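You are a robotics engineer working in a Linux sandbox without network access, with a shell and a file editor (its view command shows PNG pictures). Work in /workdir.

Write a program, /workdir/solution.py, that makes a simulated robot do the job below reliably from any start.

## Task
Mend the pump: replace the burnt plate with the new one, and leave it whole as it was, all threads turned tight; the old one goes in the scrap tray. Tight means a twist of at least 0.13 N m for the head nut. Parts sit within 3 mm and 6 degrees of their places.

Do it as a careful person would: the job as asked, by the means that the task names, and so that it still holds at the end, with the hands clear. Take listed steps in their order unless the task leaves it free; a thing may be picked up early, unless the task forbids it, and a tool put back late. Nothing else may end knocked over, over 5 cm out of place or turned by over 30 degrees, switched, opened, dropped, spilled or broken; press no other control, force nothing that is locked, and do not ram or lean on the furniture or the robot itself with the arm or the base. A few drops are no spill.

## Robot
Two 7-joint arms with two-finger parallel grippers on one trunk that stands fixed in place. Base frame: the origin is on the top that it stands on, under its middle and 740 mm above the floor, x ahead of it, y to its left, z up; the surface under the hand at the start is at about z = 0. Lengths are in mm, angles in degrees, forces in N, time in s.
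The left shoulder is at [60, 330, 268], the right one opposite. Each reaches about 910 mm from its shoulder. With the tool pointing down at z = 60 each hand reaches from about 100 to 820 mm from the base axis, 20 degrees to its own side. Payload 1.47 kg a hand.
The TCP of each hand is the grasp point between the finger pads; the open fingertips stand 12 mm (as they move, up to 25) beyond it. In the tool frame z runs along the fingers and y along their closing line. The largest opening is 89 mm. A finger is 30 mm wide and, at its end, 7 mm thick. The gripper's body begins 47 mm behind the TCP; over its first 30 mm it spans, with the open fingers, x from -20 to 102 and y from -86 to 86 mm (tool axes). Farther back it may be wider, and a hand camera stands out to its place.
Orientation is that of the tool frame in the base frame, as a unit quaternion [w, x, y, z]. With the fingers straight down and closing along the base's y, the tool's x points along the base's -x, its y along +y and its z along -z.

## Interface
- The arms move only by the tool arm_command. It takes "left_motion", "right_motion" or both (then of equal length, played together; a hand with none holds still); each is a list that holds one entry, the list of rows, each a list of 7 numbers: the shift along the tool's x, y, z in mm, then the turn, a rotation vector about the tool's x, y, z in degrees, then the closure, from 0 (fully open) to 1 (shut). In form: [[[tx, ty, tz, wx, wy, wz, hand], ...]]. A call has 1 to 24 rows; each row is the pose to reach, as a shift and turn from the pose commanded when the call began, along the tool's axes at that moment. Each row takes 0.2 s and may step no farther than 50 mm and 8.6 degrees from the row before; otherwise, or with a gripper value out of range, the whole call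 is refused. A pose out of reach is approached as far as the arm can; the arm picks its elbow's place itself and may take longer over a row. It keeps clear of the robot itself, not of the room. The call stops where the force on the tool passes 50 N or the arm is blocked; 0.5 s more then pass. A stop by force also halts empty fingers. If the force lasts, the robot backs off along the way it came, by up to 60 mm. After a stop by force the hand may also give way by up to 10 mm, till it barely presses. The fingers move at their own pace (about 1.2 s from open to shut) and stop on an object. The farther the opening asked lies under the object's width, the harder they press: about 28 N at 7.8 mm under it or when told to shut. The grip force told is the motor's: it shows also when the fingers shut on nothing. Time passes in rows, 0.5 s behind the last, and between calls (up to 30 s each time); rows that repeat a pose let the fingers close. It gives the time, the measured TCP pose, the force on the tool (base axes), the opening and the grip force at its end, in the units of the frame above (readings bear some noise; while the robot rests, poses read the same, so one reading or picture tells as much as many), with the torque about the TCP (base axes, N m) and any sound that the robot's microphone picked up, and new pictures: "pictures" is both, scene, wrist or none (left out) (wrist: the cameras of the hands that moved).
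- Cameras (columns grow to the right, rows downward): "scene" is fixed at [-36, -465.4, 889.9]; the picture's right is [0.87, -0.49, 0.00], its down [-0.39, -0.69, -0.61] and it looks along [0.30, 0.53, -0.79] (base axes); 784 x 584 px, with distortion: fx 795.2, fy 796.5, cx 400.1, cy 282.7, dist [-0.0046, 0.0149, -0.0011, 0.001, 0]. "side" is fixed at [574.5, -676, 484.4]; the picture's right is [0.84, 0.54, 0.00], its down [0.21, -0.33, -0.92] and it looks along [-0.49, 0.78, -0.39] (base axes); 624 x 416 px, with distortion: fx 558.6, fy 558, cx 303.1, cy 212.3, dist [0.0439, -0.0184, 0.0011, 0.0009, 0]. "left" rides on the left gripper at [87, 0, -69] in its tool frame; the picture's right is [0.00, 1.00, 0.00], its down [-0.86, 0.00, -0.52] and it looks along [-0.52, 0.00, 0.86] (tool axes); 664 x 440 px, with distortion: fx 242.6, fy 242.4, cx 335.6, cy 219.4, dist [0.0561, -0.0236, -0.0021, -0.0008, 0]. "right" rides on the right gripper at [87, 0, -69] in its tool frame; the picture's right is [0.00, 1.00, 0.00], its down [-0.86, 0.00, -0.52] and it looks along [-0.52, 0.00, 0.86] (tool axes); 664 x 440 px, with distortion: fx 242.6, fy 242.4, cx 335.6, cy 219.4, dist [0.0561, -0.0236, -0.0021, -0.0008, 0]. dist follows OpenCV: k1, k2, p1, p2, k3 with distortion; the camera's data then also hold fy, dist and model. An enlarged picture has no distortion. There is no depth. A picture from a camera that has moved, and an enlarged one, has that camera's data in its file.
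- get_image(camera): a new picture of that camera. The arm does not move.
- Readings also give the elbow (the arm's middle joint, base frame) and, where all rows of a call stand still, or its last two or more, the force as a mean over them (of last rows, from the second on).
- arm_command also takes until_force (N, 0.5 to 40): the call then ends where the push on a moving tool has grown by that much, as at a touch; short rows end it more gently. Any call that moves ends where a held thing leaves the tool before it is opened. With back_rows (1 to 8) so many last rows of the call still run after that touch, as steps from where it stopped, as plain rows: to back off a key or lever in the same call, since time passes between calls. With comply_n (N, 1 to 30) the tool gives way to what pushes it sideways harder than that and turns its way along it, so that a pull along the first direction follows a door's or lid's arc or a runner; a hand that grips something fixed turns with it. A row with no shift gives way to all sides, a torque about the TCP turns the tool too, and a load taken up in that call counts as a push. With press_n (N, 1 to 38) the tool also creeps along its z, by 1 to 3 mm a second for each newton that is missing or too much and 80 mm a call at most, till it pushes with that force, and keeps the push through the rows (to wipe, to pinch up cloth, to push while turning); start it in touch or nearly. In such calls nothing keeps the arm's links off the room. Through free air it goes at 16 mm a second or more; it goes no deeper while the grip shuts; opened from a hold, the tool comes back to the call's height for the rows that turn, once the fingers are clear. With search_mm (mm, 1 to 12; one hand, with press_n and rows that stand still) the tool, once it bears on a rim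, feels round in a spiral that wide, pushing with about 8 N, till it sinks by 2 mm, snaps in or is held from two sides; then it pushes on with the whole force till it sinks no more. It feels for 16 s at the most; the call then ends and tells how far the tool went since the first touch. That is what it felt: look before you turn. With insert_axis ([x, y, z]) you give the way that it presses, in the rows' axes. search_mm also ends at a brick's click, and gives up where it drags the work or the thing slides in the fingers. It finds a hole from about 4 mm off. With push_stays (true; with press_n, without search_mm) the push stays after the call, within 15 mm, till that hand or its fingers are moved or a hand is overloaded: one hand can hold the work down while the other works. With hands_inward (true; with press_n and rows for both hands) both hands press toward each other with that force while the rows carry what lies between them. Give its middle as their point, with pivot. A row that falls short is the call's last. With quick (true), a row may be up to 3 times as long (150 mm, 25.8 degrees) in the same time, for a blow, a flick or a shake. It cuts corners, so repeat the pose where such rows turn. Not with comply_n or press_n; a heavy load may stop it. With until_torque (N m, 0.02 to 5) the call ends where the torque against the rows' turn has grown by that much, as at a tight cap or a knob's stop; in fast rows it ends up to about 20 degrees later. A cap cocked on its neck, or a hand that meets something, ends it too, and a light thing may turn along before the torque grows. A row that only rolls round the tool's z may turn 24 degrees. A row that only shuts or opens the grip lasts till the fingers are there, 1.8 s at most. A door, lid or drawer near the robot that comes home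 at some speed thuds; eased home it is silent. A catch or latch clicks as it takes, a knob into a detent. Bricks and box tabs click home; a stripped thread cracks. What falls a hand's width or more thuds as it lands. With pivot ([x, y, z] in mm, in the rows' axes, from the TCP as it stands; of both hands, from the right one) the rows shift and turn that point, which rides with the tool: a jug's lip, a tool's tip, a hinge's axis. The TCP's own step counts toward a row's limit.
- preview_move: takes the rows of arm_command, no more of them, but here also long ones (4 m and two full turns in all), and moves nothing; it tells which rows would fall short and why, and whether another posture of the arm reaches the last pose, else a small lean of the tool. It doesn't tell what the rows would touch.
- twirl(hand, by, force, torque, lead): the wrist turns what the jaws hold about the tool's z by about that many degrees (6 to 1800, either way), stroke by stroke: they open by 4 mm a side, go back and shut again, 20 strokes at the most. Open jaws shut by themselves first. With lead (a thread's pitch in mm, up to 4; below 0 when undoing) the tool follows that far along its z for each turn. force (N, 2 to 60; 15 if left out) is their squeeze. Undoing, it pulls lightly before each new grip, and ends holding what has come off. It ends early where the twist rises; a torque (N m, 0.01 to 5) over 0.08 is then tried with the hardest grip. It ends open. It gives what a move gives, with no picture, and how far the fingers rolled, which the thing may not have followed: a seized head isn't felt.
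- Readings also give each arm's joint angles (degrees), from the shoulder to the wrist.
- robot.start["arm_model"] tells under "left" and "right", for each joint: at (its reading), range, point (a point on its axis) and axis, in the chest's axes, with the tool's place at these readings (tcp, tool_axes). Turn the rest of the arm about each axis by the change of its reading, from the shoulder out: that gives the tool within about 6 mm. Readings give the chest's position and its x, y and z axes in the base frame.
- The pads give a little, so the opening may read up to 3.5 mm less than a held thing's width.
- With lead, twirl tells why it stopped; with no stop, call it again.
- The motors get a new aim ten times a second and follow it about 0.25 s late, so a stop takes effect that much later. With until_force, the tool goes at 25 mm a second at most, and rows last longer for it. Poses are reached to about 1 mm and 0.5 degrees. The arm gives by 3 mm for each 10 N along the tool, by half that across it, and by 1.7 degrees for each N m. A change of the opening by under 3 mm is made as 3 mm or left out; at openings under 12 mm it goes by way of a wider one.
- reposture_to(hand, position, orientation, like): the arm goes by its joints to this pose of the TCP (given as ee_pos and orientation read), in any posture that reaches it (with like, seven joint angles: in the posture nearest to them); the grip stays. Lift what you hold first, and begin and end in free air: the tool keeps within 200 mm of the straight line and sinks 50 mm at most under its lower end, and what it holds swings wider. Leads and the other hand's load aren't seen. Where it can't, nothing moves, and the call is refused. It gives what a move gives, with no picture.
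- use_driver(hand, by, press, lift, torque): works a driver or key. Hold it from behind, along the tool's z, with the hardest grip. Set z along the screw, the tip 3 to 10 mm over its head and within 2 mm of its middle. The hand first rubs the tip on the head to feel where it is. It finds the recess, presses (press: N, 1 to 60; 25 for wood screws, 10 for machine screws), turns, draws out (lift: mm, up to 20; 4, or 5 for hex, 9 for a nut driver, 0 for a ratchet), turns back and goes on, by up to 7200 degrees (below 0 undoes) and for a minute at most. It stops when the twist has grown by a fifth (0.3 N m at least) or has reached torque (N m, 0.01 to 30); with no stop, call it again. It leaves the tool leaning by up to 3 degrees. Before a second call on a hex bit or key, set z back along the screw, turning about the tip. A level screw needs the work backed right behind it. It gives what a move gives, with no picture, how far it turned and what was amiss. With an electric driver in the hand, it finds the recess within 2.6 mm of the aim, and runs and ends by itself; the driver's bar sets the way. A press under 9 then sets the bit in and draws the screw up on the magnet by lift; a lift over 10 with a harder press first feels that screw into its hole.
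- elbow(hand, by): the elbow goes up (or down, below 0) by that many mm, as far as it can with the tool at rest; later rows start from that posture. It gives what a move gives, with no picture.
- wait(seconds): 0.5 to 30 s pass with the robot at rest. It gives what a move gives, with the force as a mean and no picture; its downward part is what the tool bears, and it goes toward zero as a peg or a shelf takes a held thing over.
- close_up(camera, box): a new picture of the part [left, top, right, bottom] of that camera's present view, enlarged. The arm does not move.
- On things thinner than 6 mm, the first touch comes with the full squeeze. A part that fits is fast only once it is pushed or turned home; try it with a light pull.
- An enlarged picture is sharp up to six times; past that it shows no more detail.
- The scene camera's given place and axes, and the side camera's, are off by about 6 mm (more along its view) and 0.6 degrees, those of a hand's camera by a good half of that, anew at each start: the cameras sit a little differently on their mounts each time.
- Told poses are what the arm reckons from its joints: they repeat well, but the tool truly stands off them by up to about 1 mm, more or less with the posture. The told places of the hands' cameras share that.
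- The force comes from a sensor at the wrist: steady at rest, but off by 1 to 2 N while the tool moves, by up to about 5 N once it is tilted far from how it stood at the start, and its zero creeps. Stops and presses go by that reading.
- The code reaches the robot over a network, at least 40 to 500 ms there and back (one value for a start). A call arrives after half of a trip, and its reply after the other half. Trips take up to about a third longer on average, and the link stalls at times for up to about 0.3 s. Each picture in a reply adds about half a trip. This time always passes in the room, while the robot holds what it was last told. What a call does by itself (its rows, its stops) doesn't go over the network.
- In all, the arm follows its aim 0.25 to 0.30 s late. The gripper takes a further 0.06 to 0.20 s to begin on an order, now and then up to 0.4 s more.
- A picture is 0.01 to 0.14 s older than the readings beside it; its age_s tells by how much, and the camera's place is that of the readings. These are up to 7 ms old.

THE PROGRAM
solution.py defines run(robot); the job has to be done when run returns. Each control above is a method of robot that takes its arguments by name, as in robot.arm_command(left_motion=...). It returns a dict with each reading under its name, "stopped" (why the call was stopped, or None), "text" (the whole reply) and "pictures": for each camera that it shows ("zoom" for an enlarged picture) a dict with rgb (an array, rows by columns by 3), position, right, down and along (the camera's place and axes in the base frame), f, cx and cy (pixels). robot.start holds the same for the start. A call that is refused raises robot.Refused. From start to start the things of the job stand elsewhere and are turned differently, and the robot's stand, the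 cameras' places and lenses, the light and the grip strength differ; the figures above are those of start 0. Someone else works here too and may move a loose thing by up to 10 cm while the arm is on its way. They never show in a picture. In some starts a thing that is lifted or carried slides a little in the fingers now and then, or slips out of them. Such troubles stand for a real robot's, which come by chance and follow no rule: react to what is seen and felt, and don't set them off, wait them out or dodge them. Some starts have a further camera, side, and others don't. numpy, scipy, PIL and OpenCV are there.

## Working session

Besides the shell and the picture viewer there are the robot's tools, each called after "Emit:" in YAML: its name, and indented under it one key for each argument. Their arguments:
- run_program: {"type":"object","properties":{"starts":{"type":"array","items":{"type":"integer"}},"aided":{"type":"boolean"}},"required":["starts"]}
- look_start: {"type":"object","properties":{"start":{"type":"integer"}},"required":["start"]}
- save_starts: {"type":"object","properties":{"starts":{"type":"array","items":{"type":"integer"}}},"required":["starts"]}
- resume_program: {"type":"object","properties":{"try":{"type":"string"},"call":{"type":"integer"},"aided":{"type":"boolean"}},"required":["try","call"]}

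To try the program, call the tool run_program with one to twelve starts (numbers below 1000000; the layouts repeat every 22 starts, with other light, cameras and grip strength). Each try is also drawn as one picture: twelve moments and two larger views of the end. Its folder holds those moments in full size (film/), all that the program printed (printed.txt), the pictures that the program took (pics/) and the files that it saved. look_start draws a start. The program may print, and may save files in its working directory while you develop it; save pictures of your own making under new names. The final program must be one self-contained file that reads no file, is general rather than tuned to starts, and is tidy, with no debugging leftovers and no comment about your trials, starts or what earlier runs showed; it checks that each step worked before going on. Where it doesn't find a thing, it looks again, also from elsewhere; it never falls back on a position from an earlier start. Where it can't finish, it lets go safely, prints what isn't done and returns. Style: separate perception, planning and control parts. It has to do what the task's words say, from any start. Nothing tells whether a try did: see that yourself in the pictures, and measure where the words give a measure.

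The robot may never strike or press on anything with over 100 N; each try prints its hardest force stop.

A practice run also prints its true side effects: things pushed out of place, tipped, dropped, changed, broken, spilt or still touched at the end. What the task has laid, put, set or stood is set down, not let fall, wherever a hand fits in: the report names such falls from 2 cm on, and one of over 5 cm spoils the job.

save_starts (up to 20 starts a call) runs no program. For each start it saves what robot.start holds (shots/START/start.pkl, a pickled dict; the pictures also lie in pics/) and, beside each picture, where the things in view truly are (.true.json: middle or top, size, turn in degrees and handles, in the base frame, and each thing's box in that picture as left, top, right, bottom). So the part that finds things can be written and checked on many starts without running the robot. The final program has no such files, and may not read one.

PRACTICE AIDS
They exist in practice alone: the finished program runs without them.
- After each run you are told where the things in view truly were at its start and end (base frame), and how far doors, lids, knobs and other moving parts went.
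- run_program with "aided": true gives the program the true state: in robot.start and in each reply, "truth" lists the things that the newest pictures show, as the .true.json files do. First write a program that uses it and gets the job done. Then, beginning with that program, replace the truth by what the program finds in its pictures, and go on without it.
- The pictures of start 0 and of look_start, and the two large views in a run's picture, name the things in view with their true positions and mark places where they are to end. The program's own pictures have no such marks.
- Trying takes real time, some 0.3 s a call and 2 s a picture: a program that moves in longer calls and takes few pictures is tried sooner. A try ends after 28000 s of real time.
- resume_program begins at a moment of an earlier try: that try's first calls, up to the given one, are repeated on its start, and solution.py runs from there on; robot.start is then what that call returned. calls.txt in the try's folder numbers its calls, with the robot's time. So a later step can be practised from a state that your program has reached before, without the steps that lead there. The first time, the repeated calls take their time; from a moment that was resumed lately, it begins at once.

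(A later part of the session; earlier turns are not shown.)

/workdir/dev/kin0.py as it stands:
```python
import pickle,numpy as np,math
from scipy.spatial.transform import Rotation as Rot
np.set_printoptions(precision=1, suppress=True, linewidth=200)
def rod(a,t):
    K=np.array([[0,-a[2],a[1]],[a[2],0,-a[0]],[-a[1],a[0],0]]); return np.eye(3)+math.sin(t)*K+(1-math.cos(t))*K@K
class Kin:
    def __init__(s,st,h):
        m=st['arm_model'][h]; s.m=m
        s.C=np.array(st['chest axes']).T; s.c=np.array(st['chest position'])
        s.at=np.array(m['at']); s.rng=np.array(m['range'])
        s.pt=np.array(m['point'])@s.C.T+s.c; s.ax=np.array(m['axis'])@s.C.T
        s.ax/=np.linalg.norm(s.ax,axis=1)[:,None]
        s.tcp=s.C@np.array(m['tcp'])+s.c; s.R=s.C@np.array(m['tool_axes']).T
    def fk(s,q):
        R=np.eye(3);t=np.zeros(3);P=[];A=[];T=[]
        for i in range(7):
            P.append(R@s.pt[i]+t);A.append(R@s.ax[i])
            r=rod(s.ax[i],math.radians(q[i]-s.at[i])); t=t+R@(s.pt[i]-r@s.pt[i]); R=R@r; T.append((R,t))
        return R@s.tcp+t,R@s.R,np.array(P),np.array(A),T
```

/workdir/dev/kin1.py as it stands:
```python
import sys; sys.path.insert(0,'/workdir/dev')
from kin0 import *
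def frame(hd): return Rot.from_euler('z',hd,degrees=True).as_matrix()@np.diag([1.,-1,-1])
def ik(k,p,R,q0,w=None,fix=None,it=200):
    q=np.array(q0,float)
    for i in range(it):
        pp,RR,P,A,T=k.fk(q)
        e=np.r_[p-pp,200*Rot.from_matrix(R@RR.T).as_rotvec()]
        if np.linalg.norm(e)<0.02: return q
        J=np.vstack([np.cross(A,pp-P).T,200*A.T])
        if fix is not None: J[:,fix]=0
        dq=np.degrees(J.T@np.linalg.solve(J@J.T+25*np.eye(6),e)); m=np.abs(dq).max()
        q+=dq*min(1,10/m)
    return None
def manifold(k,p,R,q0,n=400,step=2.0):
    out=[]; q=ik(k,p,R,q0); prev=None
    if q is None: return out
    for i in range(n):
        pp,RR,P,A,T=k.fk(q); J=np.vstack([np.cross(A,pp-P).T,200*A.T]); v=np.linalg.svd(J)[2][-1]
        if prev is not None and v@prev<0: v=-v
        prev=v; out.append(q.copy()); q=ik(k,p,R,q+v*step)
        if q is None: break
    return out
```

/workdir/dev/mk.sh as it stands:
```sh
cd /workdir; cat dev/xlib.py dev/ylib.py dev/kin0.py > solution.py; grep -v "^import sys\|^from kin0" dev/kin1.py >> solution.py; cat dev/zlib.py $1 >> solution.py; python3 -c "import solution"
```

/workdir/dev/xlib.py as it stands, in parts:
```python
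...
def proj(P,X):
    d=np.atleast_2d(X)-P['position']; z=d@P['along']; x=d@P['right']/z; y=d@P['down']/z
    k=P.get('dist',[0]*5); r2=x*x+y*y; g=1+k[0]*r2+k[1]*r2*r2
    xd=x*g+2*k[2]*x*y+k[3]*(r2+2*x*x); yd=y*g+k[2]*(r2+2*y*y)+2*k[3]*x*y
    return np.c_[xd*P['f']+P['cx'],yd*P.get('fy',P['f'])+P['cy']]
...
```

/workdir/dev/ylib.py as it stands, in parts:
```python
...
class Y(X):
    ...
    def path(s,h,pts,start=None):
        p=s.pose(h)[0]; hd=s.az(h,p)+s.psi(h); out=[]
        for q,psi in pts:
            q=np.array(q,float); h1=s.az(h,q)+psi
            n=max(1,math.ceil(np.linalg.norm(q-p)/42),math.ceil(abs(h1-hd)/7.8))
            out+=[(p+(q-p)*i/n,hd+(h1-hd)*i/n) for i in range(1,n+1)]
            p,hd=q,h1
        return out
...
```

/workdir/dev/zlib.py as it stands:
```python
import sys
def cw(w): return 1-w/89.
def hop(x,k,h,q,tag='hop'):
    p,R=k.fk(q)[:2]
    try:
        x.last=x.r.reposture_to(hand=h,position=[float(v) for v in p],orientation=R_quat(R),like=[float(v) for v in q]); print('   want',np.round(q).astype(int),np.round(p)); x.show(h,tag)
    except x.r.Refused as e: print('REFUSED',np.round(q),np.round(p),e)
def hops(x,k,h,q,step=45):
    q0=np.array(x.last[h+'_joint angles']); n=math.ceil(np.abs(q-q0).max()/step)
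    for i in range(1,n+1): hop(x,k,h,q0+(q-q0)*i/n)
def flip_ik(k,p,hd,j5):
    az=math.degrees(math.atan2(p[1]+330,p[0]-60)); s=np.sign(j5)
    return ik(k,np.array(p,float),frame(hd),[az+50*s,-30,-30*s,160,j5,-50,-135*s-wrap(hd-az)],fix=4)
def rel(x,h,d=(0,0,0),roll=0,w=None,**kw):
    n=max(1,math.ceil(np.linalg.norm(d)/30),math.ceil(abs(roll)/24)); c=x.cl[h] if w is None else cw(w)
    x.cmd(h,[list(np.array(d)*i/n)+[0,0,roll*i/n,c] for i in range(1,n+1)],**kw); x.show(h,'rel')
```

Emit:
run_program:
  starts: [21,18,7,8]
  aided: true

```text
start 21: the program ran to its end; ended at 94 s after 119 calls; force stops 0; side effects: none; picture: runs/010_start21/film.png
truly, at the start (base frame, mm): new plate middle [79.0, -189.0, 5.0], turned 48.0 degrees; finned cylinder head middle [200.0, -220.0, 106.0], turned -90.0 degrees; red air shroud middle [200.0, -220.0, 133.0], turned -90.0 degrees; head nut middle [167.0, -173.0, 133.0], turned -90.0 degrees; head nut middle [233.0, -173.0, 133.0], turned -90.0 degrees; head nut middle [167.0, -267.0, 133.0], turned -90.0 degrees; head nut middle [233.0, -267.0, 133.0], turned -90.0 degrees; burnt plate middle [200.0, -220.0, 85.0], turned -90.0 degrees; scrap top [251.0, 125.0, 4.0], turned -70.0 degrees; pump leaflet middle [528.0, -222.0, 133.0], turned -81.0 degrees
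truly, at the end (base frame, mm): new plate middle [79.0, -189.0, 5.0], turned 48.0 degrees; finned cylinder head middle [200.0, -220.0, 106.0], turned -90.0 degrees; red air shroud middle [200.0, -220.0, 133.0], turned -90.0 degrees; head nut middle [167.0, -173.0, 133.0], turned -90.0 degrees; head nut middle [233.0, -173.0, 133.0], turned -90.0 degrees; head nut middle [167.0, -267.0, 133.0], turned -90.0 degrees; head nut middle [233.0, -267.0, 133.0], turned -90.0 degrees; burnt plate middle [200.0, -220.0, 85.0], turned -90.0 degrees; scrap top [251.0, 125.0, 4.0], turned -70.0 degrees; pump leaflet middle [528.0, -222.0, 133.0], turned -81.0 degrees; scrap tray middle [251.0, 125.0, 11.0], turned -70.0 degrees
truly, parts that move: window handle turns from 0 (shut) to 90 (open) degrees: 0 at the start, 0 to 0 on the way, 0 at the end; window sash turns from 0 (shut) to 80 (open) degrees: 0 at the start, 0 to 0 on the way, 0 at the end

start 18: the program ran to its end; ended at 37 s after 119 calls; force stops 0; side effects: none; picture: runs/010_start18/film.png
truly, at the start (base frame, mm): new plate middle [113.0, -213.0, 5.0], turned -176.0 degrees; finned cylinder head middle [200.0, -70.0, 106.0], turned -90.0 degrees; red air shroud middle [200.0, -70.0, 133.0], turned -90.0 degrees; head nut middle [167.0, -23.0, 133.0], turned -90.0 degrees; head nut middle [233.0, -23.0, 133.0], turned -90.0 degrees; head nut middle [167.0, -117.0, 133.0], turned -90.0 degrees; head nut middle [233.0, -117.0, 133.0], turned -90.0 degrees; burnt plate middle [200.0, -70.0, 85.0], turned -90.0 degrees; scrap top [258.0, 245.0, 4.0], turned -116.0 degrees; pump leaflet middle [571.0, -38.0, 133.0], turned -89.0 degrees; scrap tray middle [258.0, 245.0,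 11.0], turned -116.0 degrees
truly, at the end (base frame, mm): new plate middle [113.0, -213.0, 5.0], turned -176.0 degrees; finned cylinder head middle [200.0, -70.0, 106.0], turned -90.0 degrees; red air shroud middle [200.0, -70.0, 133.0], turned -90.0 degrees; head nut middle [167.0, -23.0, 133.0], turned -90.0 degrees; head nut middle [233.0, -23.0, 133.0], turned -90.0 degrees; head nut middle [167.0, -117.0, 133.0], turned -90.0 degrees; head nut middle [233.0, -117.0, 133.0], turned -90.0 degrees; burnt plate middle [200.0, -70.0, 85.0], turned -90.0 degrees; scrap top [258.0, 245.0, 4.0], turned -116.0 degrees; yellow dust plug middle [162.0, 601.0, 20.0], turned -90.0 degrees; green-banded check valve middle [217.0, 601.0, 35.0], turned -90.0 degrees; yellow dust plug middle [162.0, 547.0, 20.0], turned -90.0 degrees; red-handled valve middle [266.0, 601.0, 38.0], turned -90.0 degrees

start 7: the program ran to its end; ended at 75 s after 119 calls; force stops 0; side effects: none; picture: runs/010_start7/film.png
truly, at the start (base frame, mm): new plate middle [321.0, -645.0, 5.0], turned 104.0 degrees; finned cylinder head middle [200.0, -470.0, 106.0], turned -90.0 degrees; red air shroud middle [200.0, -470.0, 133.0], turned -90.0 degrees; head nut middle [167.0, -423.0, 133.0], turned -90.0 degrees; head nut middle [233.0, -423.0, 133.0], turned -90.0 degrees; head nut middle [167.0, -517.0, 133.0], turned -90.0 degrees; head nut middle [233.0, -517.0, 133.0], turned -90.0 degrees; burnt plate middle [200.0, -470.0, 85.0], turned -90.0 degrees; scrap top [182.0, -203.0, 4.0], turned -89.0 degrees; red-handled valve middle [265.0, 39.0, 38.0], turned -90.0 degrees; push-in gauge middle [217.0, 39.0, 32.0], turned -90.0 degrees; push-in coupler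 middle [272.0, 93.0, 40.0], turned -90.0 degrees; white flow valve middle [211.0, 93.0, 35.0], turned -90.0 degrees; bronze silencer middle [162.0, 39.0, 36.0], turned -90.0 degrees; push-in coupler middle [272.0, 147.0, 40.0], turned -90.0 degrees; pump leaflet middle [521.0, -257.0, 133.0], turned -106.0 degrees
truly, at the end (base frame, mm): new plate middle [321.0, -645.0, 5.0], turned 104.0 degrees; finned cylinder head middle [200.0, -470.0, 106.0], turned -90.0 degrees; red air shroud middle [200.0, -470.0, 133.0], turned -90.0 degrees; head nut middle [167.0, -423.0, 133.0], turned -90.0 degrees; head nut middle [233.0, -423.0, 133.0], turned -90.0 degrees; head nut middle [167.0, -517.0, 133.0], turned -90.0 degrees; head nut middle [233.0, -517.0, 133.0], turned -90.0 degrees; burnt plate middle [200.0, -470.0, 85.0], turned -90.0 degrees; scrap top [182.0, -203.0, 4.0], turned -89.0 degrees; scrap tray middle [182.0, -203.0, 11.0], turned -89.0 degrees; pump leaflet middle [521.0, -257.0, 133.0], turned -106.0 degrees

start 8: the program ran to its end; ended at 46 s after 119 calls; force stops 0; side effects: none; picture: runs/010_start8/film.png
truly, at the start (base frame, mm): new plate middle [344.0, -382.0, 5.0], turned -114.0 degrees; finned cylinder head middle [200.0, -170.0, 106.0], turned -90.0 degrees; red air shroud middle [200.0, -170.0, 133.0], turned -90.0 degrees; head nut middle [167.0, -123.0, 133.0], turned -90.0 degrees; head nut middle [233.0, -123.0, 133.0], turned -90.0 degrees; head nut middle [167.0, -217.0, 133.0], turned -90.0 degrees; head nut middle [233.0, -217.0, 133.0], turned -90.0 degrees; burnt plate middle [200.0, -170.0, 85.0], turned -90.0 degrees; scrap top [150.0, 159.0, 4.0], turned -106.0 degrees; pump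 leaflet middle [553.0, -190.0, 133.0], turned -90.0 degrees
truly, at the end (base frame, mm): new plate middle [344.0, -382.0, 5.0], turned -114.0 degrees; finned cylinder head middle [200.0, -170.0, 106.0], turned -90.0 degrees; red air shroud middle [200.0, -170.0, 133.0], turned -90.0 degrees; head nut middle [167.0, -123.0, 133.0], turned -90.0 degrees; head nut middle [233.0, -123.0, 133.0], turned -90.0 degrees; head nut middle [167.0, -217.0, 133.0], turned -90.0 degrees; head nut middle [233.0, -217.0, 133.0], turned -90.0 degrees; burnt plate middle [200.0, -170.0, 85.0], turned -90.0 degrees; scrap top [150.0, 159.0, 4.0], turned -106.0 degrees; pump leaflet middle [553.0, -190.0, 133.0], turned -90.0 degrees
```

```bash
cd /workdir && for s in 7 8 21 18; do echo == $s; grep -v "want" runs/010_start$s/log.txt | cut -c1-420 | sed "s/e robot's body/B/g; s/\. / /g; s/  */ /g"; done
```

```text
== 7
N r 240 [-42 -48 -0 160 0 68 0.] [(154, ['ok', 'ok']), (103, ['ok', 'ok']), (23, ['ok', 'ok'])]
N r 225 [-42 -53 -0 162 0 70 -0.] [(154, ['ok', 'ok']), (103, ['ok', 'ok']), (23, ['ok', 'ok'])]
N r 210 [-42 -57 -0 164 0 73 0.] [(154, ['ok', 'ok']), (103, ['ok', 'ok']), (23, ['ok', 'ok'])]
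N r 198 [-42 -61 -0 165 0 75 0.] [(154, ['ok', 'ok']), (103, ['ok', 'ok']), (23, ['ok', 'ok'])]
right hand would fall short: row 22, 23 (row 22: the arm would meet thB; short by 0.0 mm and 10.0 degrees; another posture of the arm reaches the last pose)
N r 185 [-42 -65 -0 167 0 78 0.] [(154, ['ok', 'ok']), (103, ['ok', 'ok']), (23, ['ok', "-136:B"])]
N r 170 [-42 -70 -0 168 -0 82 0.] [(154, ['ok', 'ok']), (103, ['ok', 'ok']), (23, ['desc:t the shoulder', 'desc:t the shoulder'])]
N r 157 [-42 -74 -0 169 -0 85 0.] [(154, ['ok', 'ok']), (103, ['ok', '-136:t the shoulder']), (23, ['desc:t the shoulder', 'desc:t the shoulder'])]
N r 141 [-42 -80 -0 170 -0 89 0.] [(154, ["64:B", "-64:B"]), (103, ["56:B", "-64:B"]), (23, ['desc:t the shoulder', 'desc:t the shoulder'])]
REFUSED [-42 -85 0 171 0 94 -0.] [ 153 -414 200.] it found no way there; nothing moved
N r 125 [-42 -80 -0 170 -0 89 0.] [(154, ["64:B", "-64:B"]), (103, ["56:B", "-64:B"]), (23, ['desc:t the shoulder', 'desc:t the shoulder'])]
F r 210 [ 17 -29 -41 142 158 -62 -148.] [(154, ['80:t the shoulder', 'ok']), (103, ['88:t the shoulder', 'ok']), (23, ['88:t the shoulder', 'ok'])]
F r 198 [ 15 -32 -39 145 158 -63 -147.] [(154, ['80:t the shoulder', 'ok']), (103, ['88:t the shoulder', 'ok']), (23, ['88:t the shoulder', 'ok'])]
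F r 185 [ 13 -34 -36 147 159 -64 -146.] [(154, ['88:t the shoulder', 'ok']), (103, ['88:t the shoulder', 'ok']), (23, ['88:t the shoulder', 'ok'])]
F r 170 [ 12 -37 -33 149 159 -65 -144.] [(154, ['88:t the shoulder', 'ok']), (103, ['88:t the shoulder', 'ok']), (23, ['88:t the shoulder', 'ok'])]
F r 157 [ 10 -40 -30 152 159 -66 -143.] [(154, ['88:t the shoulder', 'ok']), (103, ['96:t the shoulder', 'ok']), (23, ["64:B", "-72:B"])]
F r 141 [ 11 -44 -28 154 159 -68 -140.] [(154, ["88:B", "-80:B"]), (103, ["56:B", "-64:B"]), (23, ["48:B", "-64:B"])]
REFUSED [ 10 -47 -26 157 160 -69 -139.] [ 153 -414 200.] it found no way there; nothing moved
F r 125 [ 11 -44 -28 154 159 -68 -140.] [(154, ["88:B", "-80:B"]), (103, ["56:B", "-64:B"]), (23, ["48:B", "-64:B"])]
== 8
N r 240 [ -0 -48 0 160 0 68 0.] [(154, ['ok', 'ok']), (103, ['ok', 'ok']), (23, ['ok', 'ok'])]
N r 225 [ -0 -52 0 162 0 70 0.] [(154, ['ok', 'ok']), (103, ['ok', 'ok']), (23, ['ok', 'ok'])]
N r 210 [ -0 -57 0 164 0 73 0.] [(154, ['ok', 'ok']), (103, ['ok', 'ok']), (23, ['ok', 'ok'])]
N r 198 [ -0 -61 0 165 0 75 0.] [(154, ['ok', 'ok']), (103, ['ok', 'ok']), (23, ['ok', 'ok'])]
right hand would fall short: row 22, 23 (row 22: the arm would meet thB; short by 0.0 mm and 9.0 degrees; another posture of the arm reaches the last pose)
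N r 185 [ -0 -65 0 166 0 78 0.] [(154, ['ok', 'ok']), (103, ['ok', 'ok']), (23, ['ok', "-136:B"])]
N r 170 [ -0 -70 0 168 0 82 0.] [(154, ['ok', 'ok']), (103, ['ok', 'ok']), (23, ['desc:t the shoulder', 'desc:t the shoulder'])]
N r 157 [ -0 -74 0 169 0 85 0.] [(154, ['ok', 'ok']), (103, ['ok', '-136:t the shoulder']), (23, ['desc:t the shoulder', 'desc:t the shoulder'])]
N r 141 [ -0 -80 0 170 0 89 0.] [(154, ["64:B", "-64:B"]), (103, ["64:B", "-64:B"]), (23, ['desc:t the shoulder', 'desc:t the shoulder'])]
N r 125 [ -0 -85 0 171 0 94 0.] [(154, ["16:B", "-56:B"]), (103, ["desc:B", "desc:B"]), (23, ["desc:B", "desc:B"])]
F r 210 [ 57 -29 -40 142 159 -62 -149.] [(154, ['80:t the shoulder', 'ok']), (103, ['88:t the shoulder', 'ok']), (23, ['88:t the shoulder', 'ok'])]
F r 198 [ 56 -32 -38 145 158 -63 -147.] [(154, ['80:t the shoulder', 'ok']), (103, ['88:t the shoulder', 'ok']), (23, ['88:t the shoulder', 'ok'])]
F r 185 [ 54 -34 -35 147 159 -63 -147.] [(154, ['88:t the shoulder', 'ok']), (103, ['88:t the shoulder', 'ok']), (23, ['88:t the shoulder', 'ok'])]
F r 170 [ 52 -37 -32 149 159 -64 -145.] [(154, ['88:t the shoulder', 'ok']), (103, ['88:t the shoulder', 'ok']), (23, ["88:B", 'ok'])]
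F r 157 [ 51 -40 -30 152 159 -65 -144.] [(154, ['88:t the shoulder', 'ok']), (103, ['96:t the shoulder', 'ok']), (23, ["64:B", "-64:B"])]
F r 141 [ 52 -44 -28 154 159 -67 -140.] [(154, ['88:t the shoulder', "-80:B"]), (103, ["64:B", "-64:B"]), (23, ["56:B", "-56:B"])]
REFUSED [ 52 -47 -26 157 160 -69 -139.] [ 185 -330 200.] it found no way there; nothing moved
F r 125 [ 52 -44 -28 154 159 -67 -140.] [(154, ['88:t the shoulder', "-80:B"]), (103, ["64:B", "-64:B"]), (23, ["56:B", "-56:B"])]
== 21
N r 240 [ 29 -48 1 160 1 68 -1.] [(154, ['ok', 'ok']), (103, ['ok', 'ok']), (23, ['ok', 'ok'])]
N r 225 [ 29 -52 1 162 1 70 -1.] [(154, ['ok', 'ok']), (103, ['ok', 'ok']), (23, ['ok', 'ok'])]
N r 210 [ 29 -57 1 164 1 73 -1.] [(154, ['ok', 'ok']), (103, ['ok', 'ok']), (23, ['ok', 'ok'])]
N r 198 [ 29 -61 1 165 1 75 -1.] [(154, ['ok', 'ok']), (103, ['ok', 'ok']), (23, ['ok', 'ok'])]
right hand would fall short: row 22, 23 (row 22: the arm would meet thB; short by 0.0 mm and 9.0 degrees; another posture of the arm reaches the last pose)
N r 185 [ 29 -65 1 166 1 78 -1.] [(154, ['ok', 'ok']), (103, ['ok', 'ok']), (23, ['ok', "-136:B"])]
N r 170 [ 29 -70 1 168 1 82 -1.] [(154, ['ok', 'ok']), (103, ['ok', 'ok']), (23, ['desc:t the shoulder', 'desc:t the shoulder'])]
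N r 157 [ 29 -74 1 169 1 85 -1.] [(154, ['ok', 'ok']), (103, ['ok', '-136:t the shoulder']), (23, ['desc:t the shoulder', 'desc:t the shoulder'])]
N r 141 [ 29 -80 1 170 1 89 -1.] [(154, ["64:B", "-64:B"]), (103, ["64:B", "-64:B"]), (23, ['desc:t the shoulder', 'desc:t the shoulder'])]
N r 125 [ 29 -85 1 171 1 94 -1.] [(154, ["56:B", "-56:B"]), (103, ["desc:B", "desc:B"]), (23, ["desc:B", "desc:B"])]
F r 210 [ 88 -29 -41 142 159 -62 -149.] [(154, ['80:t the shoulder', 'ok']), (103, ['88:t the shoulder', 'ok']), (23, ['88:t the shoulder', 'ok'])]
F r 198 [ 85 -31 -37 144 159 -62 -149.] [(154, ['80:t the shoulder', 'ok']), (103, ['88:t the shoulder', 'ok']), (23, ['88:t the shoulder', 'ok'])]
F r 185 [ 83 -34 -35 147 159 -63 -147.] [(154, ['88:t the shoulder', 'ok']), (103, ['88:t the shoulder', 'ok']), (23, ['88:t the shoulder', 'ok'])]
F r 170 [ 82 -36 -32 149 159 -64 -145.] [(154, ['88:t the shoulder', 'ok']), (103, ['88:t the shoulder', 'ok']), (23, ['88:t the shoulder', 'ok'])]
F r 157 [ 81 -39 -30 152 160 -65 -144.] [(154, ['88:t the shoulder', 'ok']), (103, ['96:t the shoulder', 'ok']), (23, ["72:B", "-64:B"])]
F r 141 [ 81 -43 -27 154 160 -67 -142.] [(154, ["88:B", "-80:B"]), (103, ["72:B", "-64:B"]), (23, ["56:B", "-48:B"])]
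REFUSED [ 82 -47 -26 157 160 -69 -138.] [ 168 -267 200.] it found no way there; nothing moved
F r 125 [ 81 -43 -27 154 160 -67 -142.] [(154, ["88:B", "-80:B"]), (103, ["72:B", "-64:B"]), (23, ["56:B", "-48:B"])]
== 18
N r 240 [ 60 -48 0 160 0 68 -0.] [(154, ['ok', 'ok']), (103, ['ok', 'ok']), (23, ['ok', 'ok'])]
N r 225 [ 60 -52 0 162 0 70 -0.] [(154, ['ok', 'ok']), (103, ['ok', 'ok']), (23, ['ok', 'ok'])]
N r 210 [ 60 -57 0 164 0 73 -0.] [(154, ['ok', 'ok']), (103, ['ok', 'ok']), (23, ['ok', 'ok'])]
N r 198 [ 59 -60 0 165 0 75 -0.] [(154, ['ok', 'ok']), (103, ['ok', 'ok']), (23, ['ok', 'ok'])]
right hand would fall short: row 22, 23 (row 22: the arm would meet thB; short by 0.0 mm and 10.0 degrees; another posture of the arm reaches the last pose)
N r 185 [ 59 -65 0 166 0 78 -0.] [(154, ['ok', 'ok']), (103, ['ok', 'ok']), (23, ['ok', "-136:B"])]
N r 170 [ 59 -70 0 168 0 82 -0.] [(154, ['ok', 'ok']), (103, ['ok', 'ok']), (23, ['desc:t the shoulder', 'desc:t the shoulder'])]
N r 157 [ 59 -74 1 169 1 85 -0.] [(154, ['ok', 'ok']), (103, ['ok', '-136:t the shoulder']), (23, ['desc:t the shoulder', 'desc:t the shoulder'])]
N r 141 [ 59 -79 0 170 0 89 -1.] [(154, ["64:B", "-64:B"]), (103, ["64:B", "-64:B"]), (23, ['desc:t the shoulder', 'desc:t the shoulder'])]
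N r 125 [ 59 -85 0 171 1 94 -1.] [(154, ["16:B", "-56:B"]), (103, ["desc:B", "desc:B"]), (23, ["desc:B", "desc:B"])]
F r 210 [ 116 -28 -40 142 160 -62 -150.] [(154, ['80:t the shoulder', 'ok']), (103, ['88:t the shoulder', 'ok']), (23, ['88:t the shoulder', 'ok'])]
F r 198 [ 115 -31 -38 145 159 -62 -148.] [(154, ['80:t the shoulder', 'ok']), (103, ['88:t the shoulder', 'ok']), (23, ['88:t the shoulder', 'ok'])]
F r 185 [ 112 -33 -34 147 160 -63 -148.] [(154, ['88:t the shoulder', 'ok']), (103, ['88:t the shoulder', 'ok']), (23, ['88:t the shoulder', 'ok'])]
F r 170 [ 111 -36 -32 149 160 -64 -146.] [(154, ['88:t the shoulder', 'ok']), (103, ['88:t the shoulder', 'ok']), (23, ['88:t the shoulder', 'ok'])]
F r 157 [ 110 -39 -29 151 160 -65 -145.] [(154, ['88:t the shoulder', 'ok']), (103, ['96:t the shoulder', 'ok']), (23, ["80:B", "-64:B"])]
F r 141 [ 111 -43 -28 154 160 -67 -142.] [(154, ["88:B", "-80:B"]), (103, ["72:B", "-64:B"]), (23, ["64:B", "-56:B"])]
REFUSED [ 112 -47 -26 157 160 -69 -139.] [ 122 -222 200.] it found no way there; nothing moved
F r 125 [ 111 -43 -28 154 160 -67 -142.] [(154, ["88:B", "-80:B"]), (103, ["72:B", "-64:B"]), (23, ["64:B", "-56:B"])]
```

```bash
mkdir -p /workdir/src && cd /workdir && cat > dev/meas.py <<'E'
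import sys,pickle,numpy as np,cv2,math
sys.path.insert(0,'/workdir/dev')
from xlib import proj
from scipy.spatial.transform import Rotation as Rot
from scipy.optimize import least_squares
np.set_printoptions(precision=2, suppress=True, linewidth=200)
def load(f): return pickle.load(open(f,'rb'))
def rect(P,c,yaw,half,res):
    xs=np.arange(-half[0],half[0]+1e-6,res); ys=np.arange(-half[1],half[1]+1e-6,res)
    X,Y=np.meshgrid(xs,ys); a=math.radians(yaw)
    W=np.c_[c[0]+X.ravel()*math.cos(a)-Y.ravel()*math.sin(a),c[1]+X.ravel()*math.sin(a)+Y.ravel()*math.cos(a),np.full(X.size,c[2])]
    u=proj(P,W).astype(np.float32).reshape(X.shape+(2,))
    return cv2.remap(P['rgb'],u[...,0],u[...,1],cv2.INTER_CUBIC)
def circ(P,c,yaw,r,offs):
    a=np.arange(0,360,10)*np.pi/180; n=np.c_[np.cos(a),np.sin(a),0*a]; im=cv2.GaussianBlur(P['rgb'].astype(np.float32),(0,0),1)
    v=np.r_[c,yaw].astype(float)
    def pts(v): R=Rot.from_euler('z',v[3],degrees=True).as_matrix(); return np.vstack([v[:3]+(np.r_[o,0]+r*n)@R.T for o in offs]),np.vstack([n@R.T]*len(offs))
    for T in (4,3,2,1.5,1,.7):
        X,N=pts(v); t=np.arange(-T,T+.01,.05); S=X[:,None]+t[None,:,None]*N[:,None]
        u=proj(P,S.reshape(-1,3)).reshape(len(X),-1,2).astype(np.float32); I=cv2.remap(im,u[...,0],u[...,1],cv2.INTER_LINEAR)
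        g=np.linalg.norm(np.gradient(I,axis=1),axis=2); k=g.argmax(1); m=u[np.arange(len(X)),k]; d=u[:,-1]-u[:,0]
        Tn=proj(P,X+np.c_[-N[:,1],N[:,0],0*N[:,0]]*.1)-proj(P,X); nn=np.c_[-Tn[:,1],Tn[:,0]]; nn/=(nn*d).sum(1)[:,None]/(2*T)
        f=lambda w:((proj(P,pts(w[:4])[0]+N*w[4])-m)*nn).sum(1)
        s=least_squares(f,np.r_[v,0],loss='cauchy',f_scale=T/5); v=s.x[:4]; r+=s.x[4] if T<2 else 0
    print(v,'r',round(r,2),'med',np.median(np.abs(s.fun)).round(3)); return v
def grid(im,half,res):
    im=im.copy()
    for x in range(-int(half[0])//10*10,int(half[0])+1,10):
        u=int(round((x+half[0])/res)); cv2.line(im,(u,0),(u,8),(0,255,0),1); cv2.putText(im,str(x),(u-8,20),0,.35,(0,255,0))
    for y in range(-int(half[1])//10*10,int(half[1])+1,10):
        u=int(round((y+half[1])/res)); cv2.line(im,(0,u),(8,u),(0,255,0),1); cv2.putText(im,str(y),(10,u+4),0,.35,(0,255,0))
    return im
H=[(a,b) for a in(-47,47) for b in(-33,33)]
if __name__=='__main__':
    D='/workdir/runs/008_start18/'; out=[]
    P,T=load(D+'red_tablez.pkl'); print({k:v for k,v in P.items() if k!='rgb'},P['rgb'].shape); print({k:v for k,v in load(D+'red_table.pkl')[0].items() if k!='rgb'})
    t=[t for t in T if t['name']=='red air shroud'][0]; v=circ(P,t['centre'][:2]+[3],t['yaw'],5.8,H)
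    out+=[rect(P,v[:3],v[3],(70,52),.22),rect(P,v[:3]+[0,0,19],v[3],(70,52),.22)]
    P,T=load(D+'fin_onz.pkl'); v=circ(P,[200,-70,122],90,12.5,H); out+=[rect(P,v[:3],v[3],(70,52),.22)]
    P,T=load(D+'bur_onz.pkl'); out+=[(rect(P,v[:3]-[0,0,32],v[3],(70,52),.22)*1.0*2).clip(0,255).astype(np.uint8)]
    P,T=load('/workdir/runs/009_start21/pl150.pkl'); v=circ(P,[79,-189,10],48,5.8,H); out+=[rect(P,v[:3],v[3],(70,52),.22)]
    P,T=load('/workdir/runs/007_start18/calz1.pkl'); v=circ(P,[200,-70,140],90,8,H); v=circ(P,v[:3],v[3],5.3,H); out+=[rect(P,v[:3],v[3],(70,52),.22)]
    out=[grid(o,(70,52),.22) for o in out]
    cv2.imwrite('/workdir/view/a.png',np.vstack([np.hstack(out[:3]),np.hstack(out[3:])])[...,::-1])
E
python3 dev/meas.py
```

```text
Traceback (most recent call last):
  File "/workdir/dev/meas.py", line 3, in <module>
    from xlib import proj
  File "/workdir/dev/xlib.py", line 3, in <module>
    from scipy.spatial.transform import Rotation as Rot
  File "scipy/spatial/_ckdtree.pyx", line 11, in init scipy.spatial._ckdtree
ImportError: Failed to import 'zlib.decompress' - cannot initialise module strings. String compression was configured with the C macro 'CYTHON_COMPRESS_STRINGS=1'.
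```

View /workdir/view/a.png

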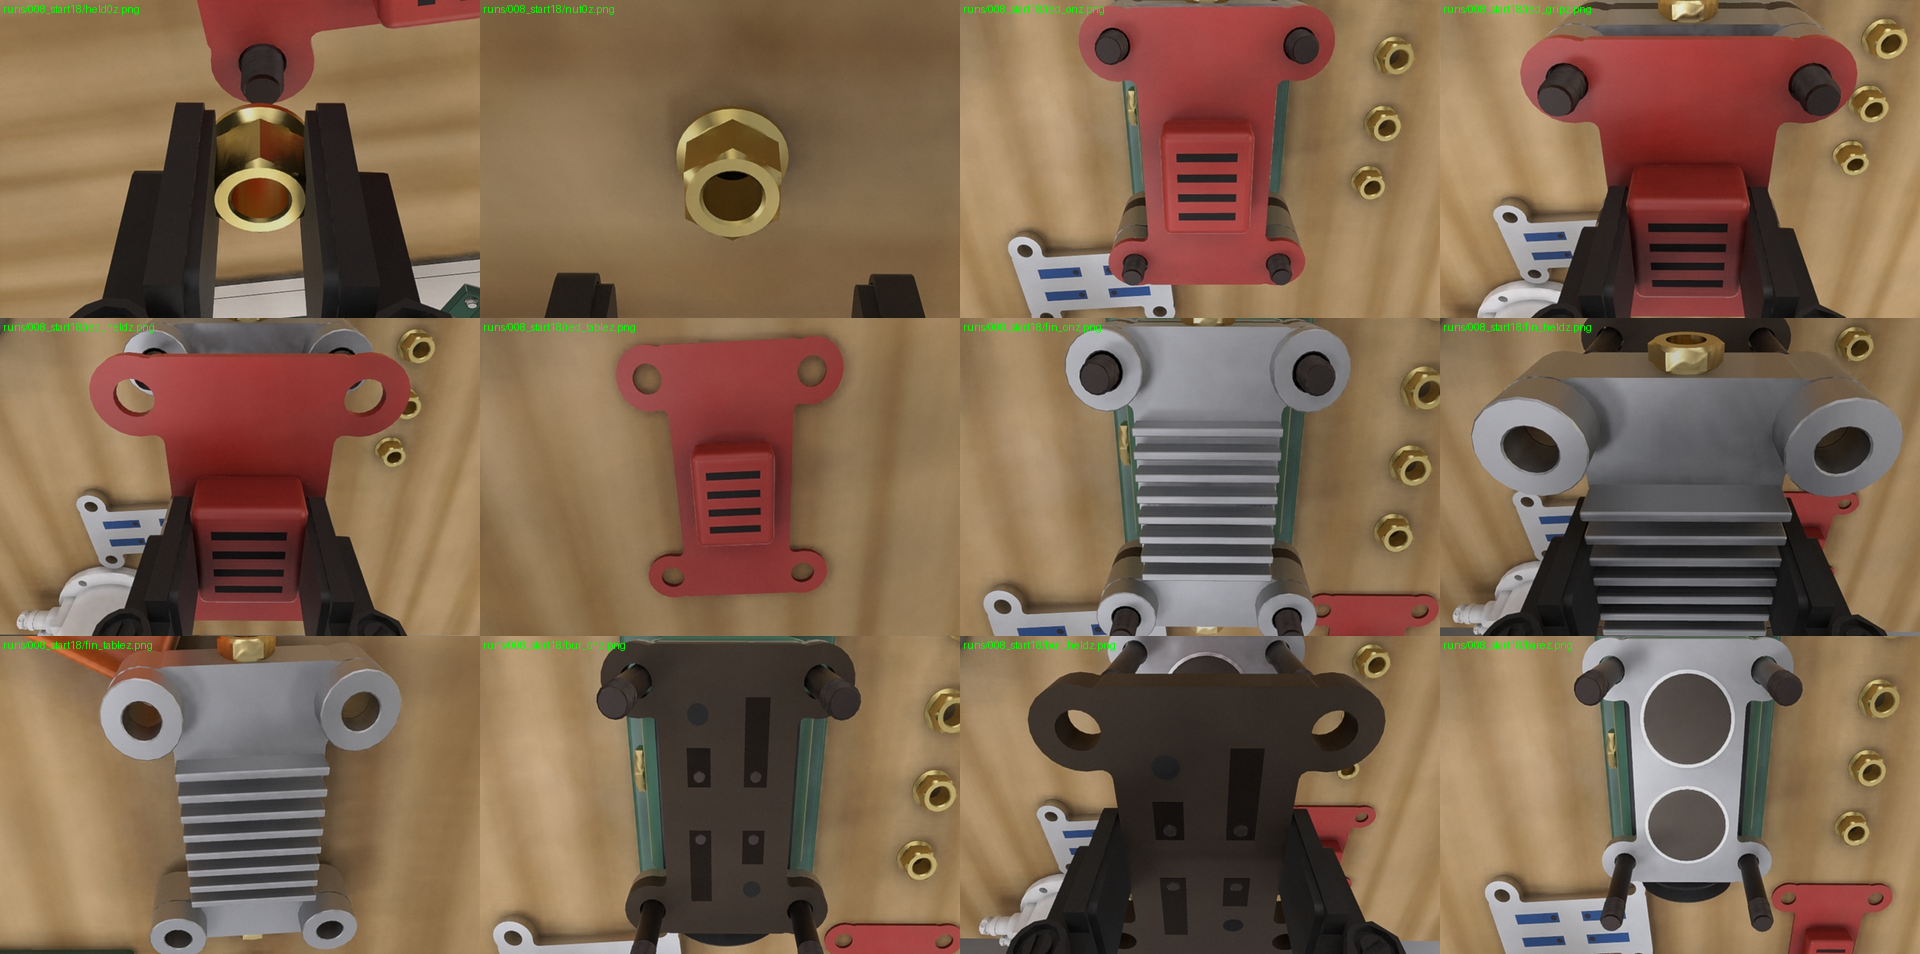

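```bash
cd /workdir && mv dev/zlib.py dev/hoplib.py && sed -i 's/zlib/hoplib/' dev/mk.sh && rm -rf dev/__pycache__ && python3 dev/meas.py
```

```text
{'position': array([ 313. , -162.7,  199.7]), 'right': array([ 1.  , -0.05,  0.  ]), 'down': array([-0.04, -0.86,  0.51]), 'along': array([-0.02, -0.51, -0.86]), 'f': 612.5, 'cx': 344.3, 'cy': 350.4, 'age_s': 0.013} (441, 664, 3)
{'position': array([ 312.9, -162.8,  199.7]), 'right': array([ 1.  , -0.05,  0.  ]), 'down': array([-0.04, -0.86,  0.51]), 'along': array([-0.02, -0.51, -0.86]), 'f': 242.6, 'cx': 335.6, 'cy': 219.4, 'fy': 242.4, 'dist': array([ 0.06, -0.02, -0.  , -0.  ,  0.  ]), 'model': 'radial', 'age_s': 0.036}
[ 312.29 -233.57    7.43  -90.28] r 5.79 med 0.075
[202.11 -67.55 126.03  89.81] r 12.04 med 0.146
[  79.94 -186.38   13.91   47.76] r 5.32 med 0.273
[202.76 -68.9  144.37  89.83] r 8.29 med 0.089
[202.8  -68.83 143.67  89.81] r 5.29 med 0.111
```

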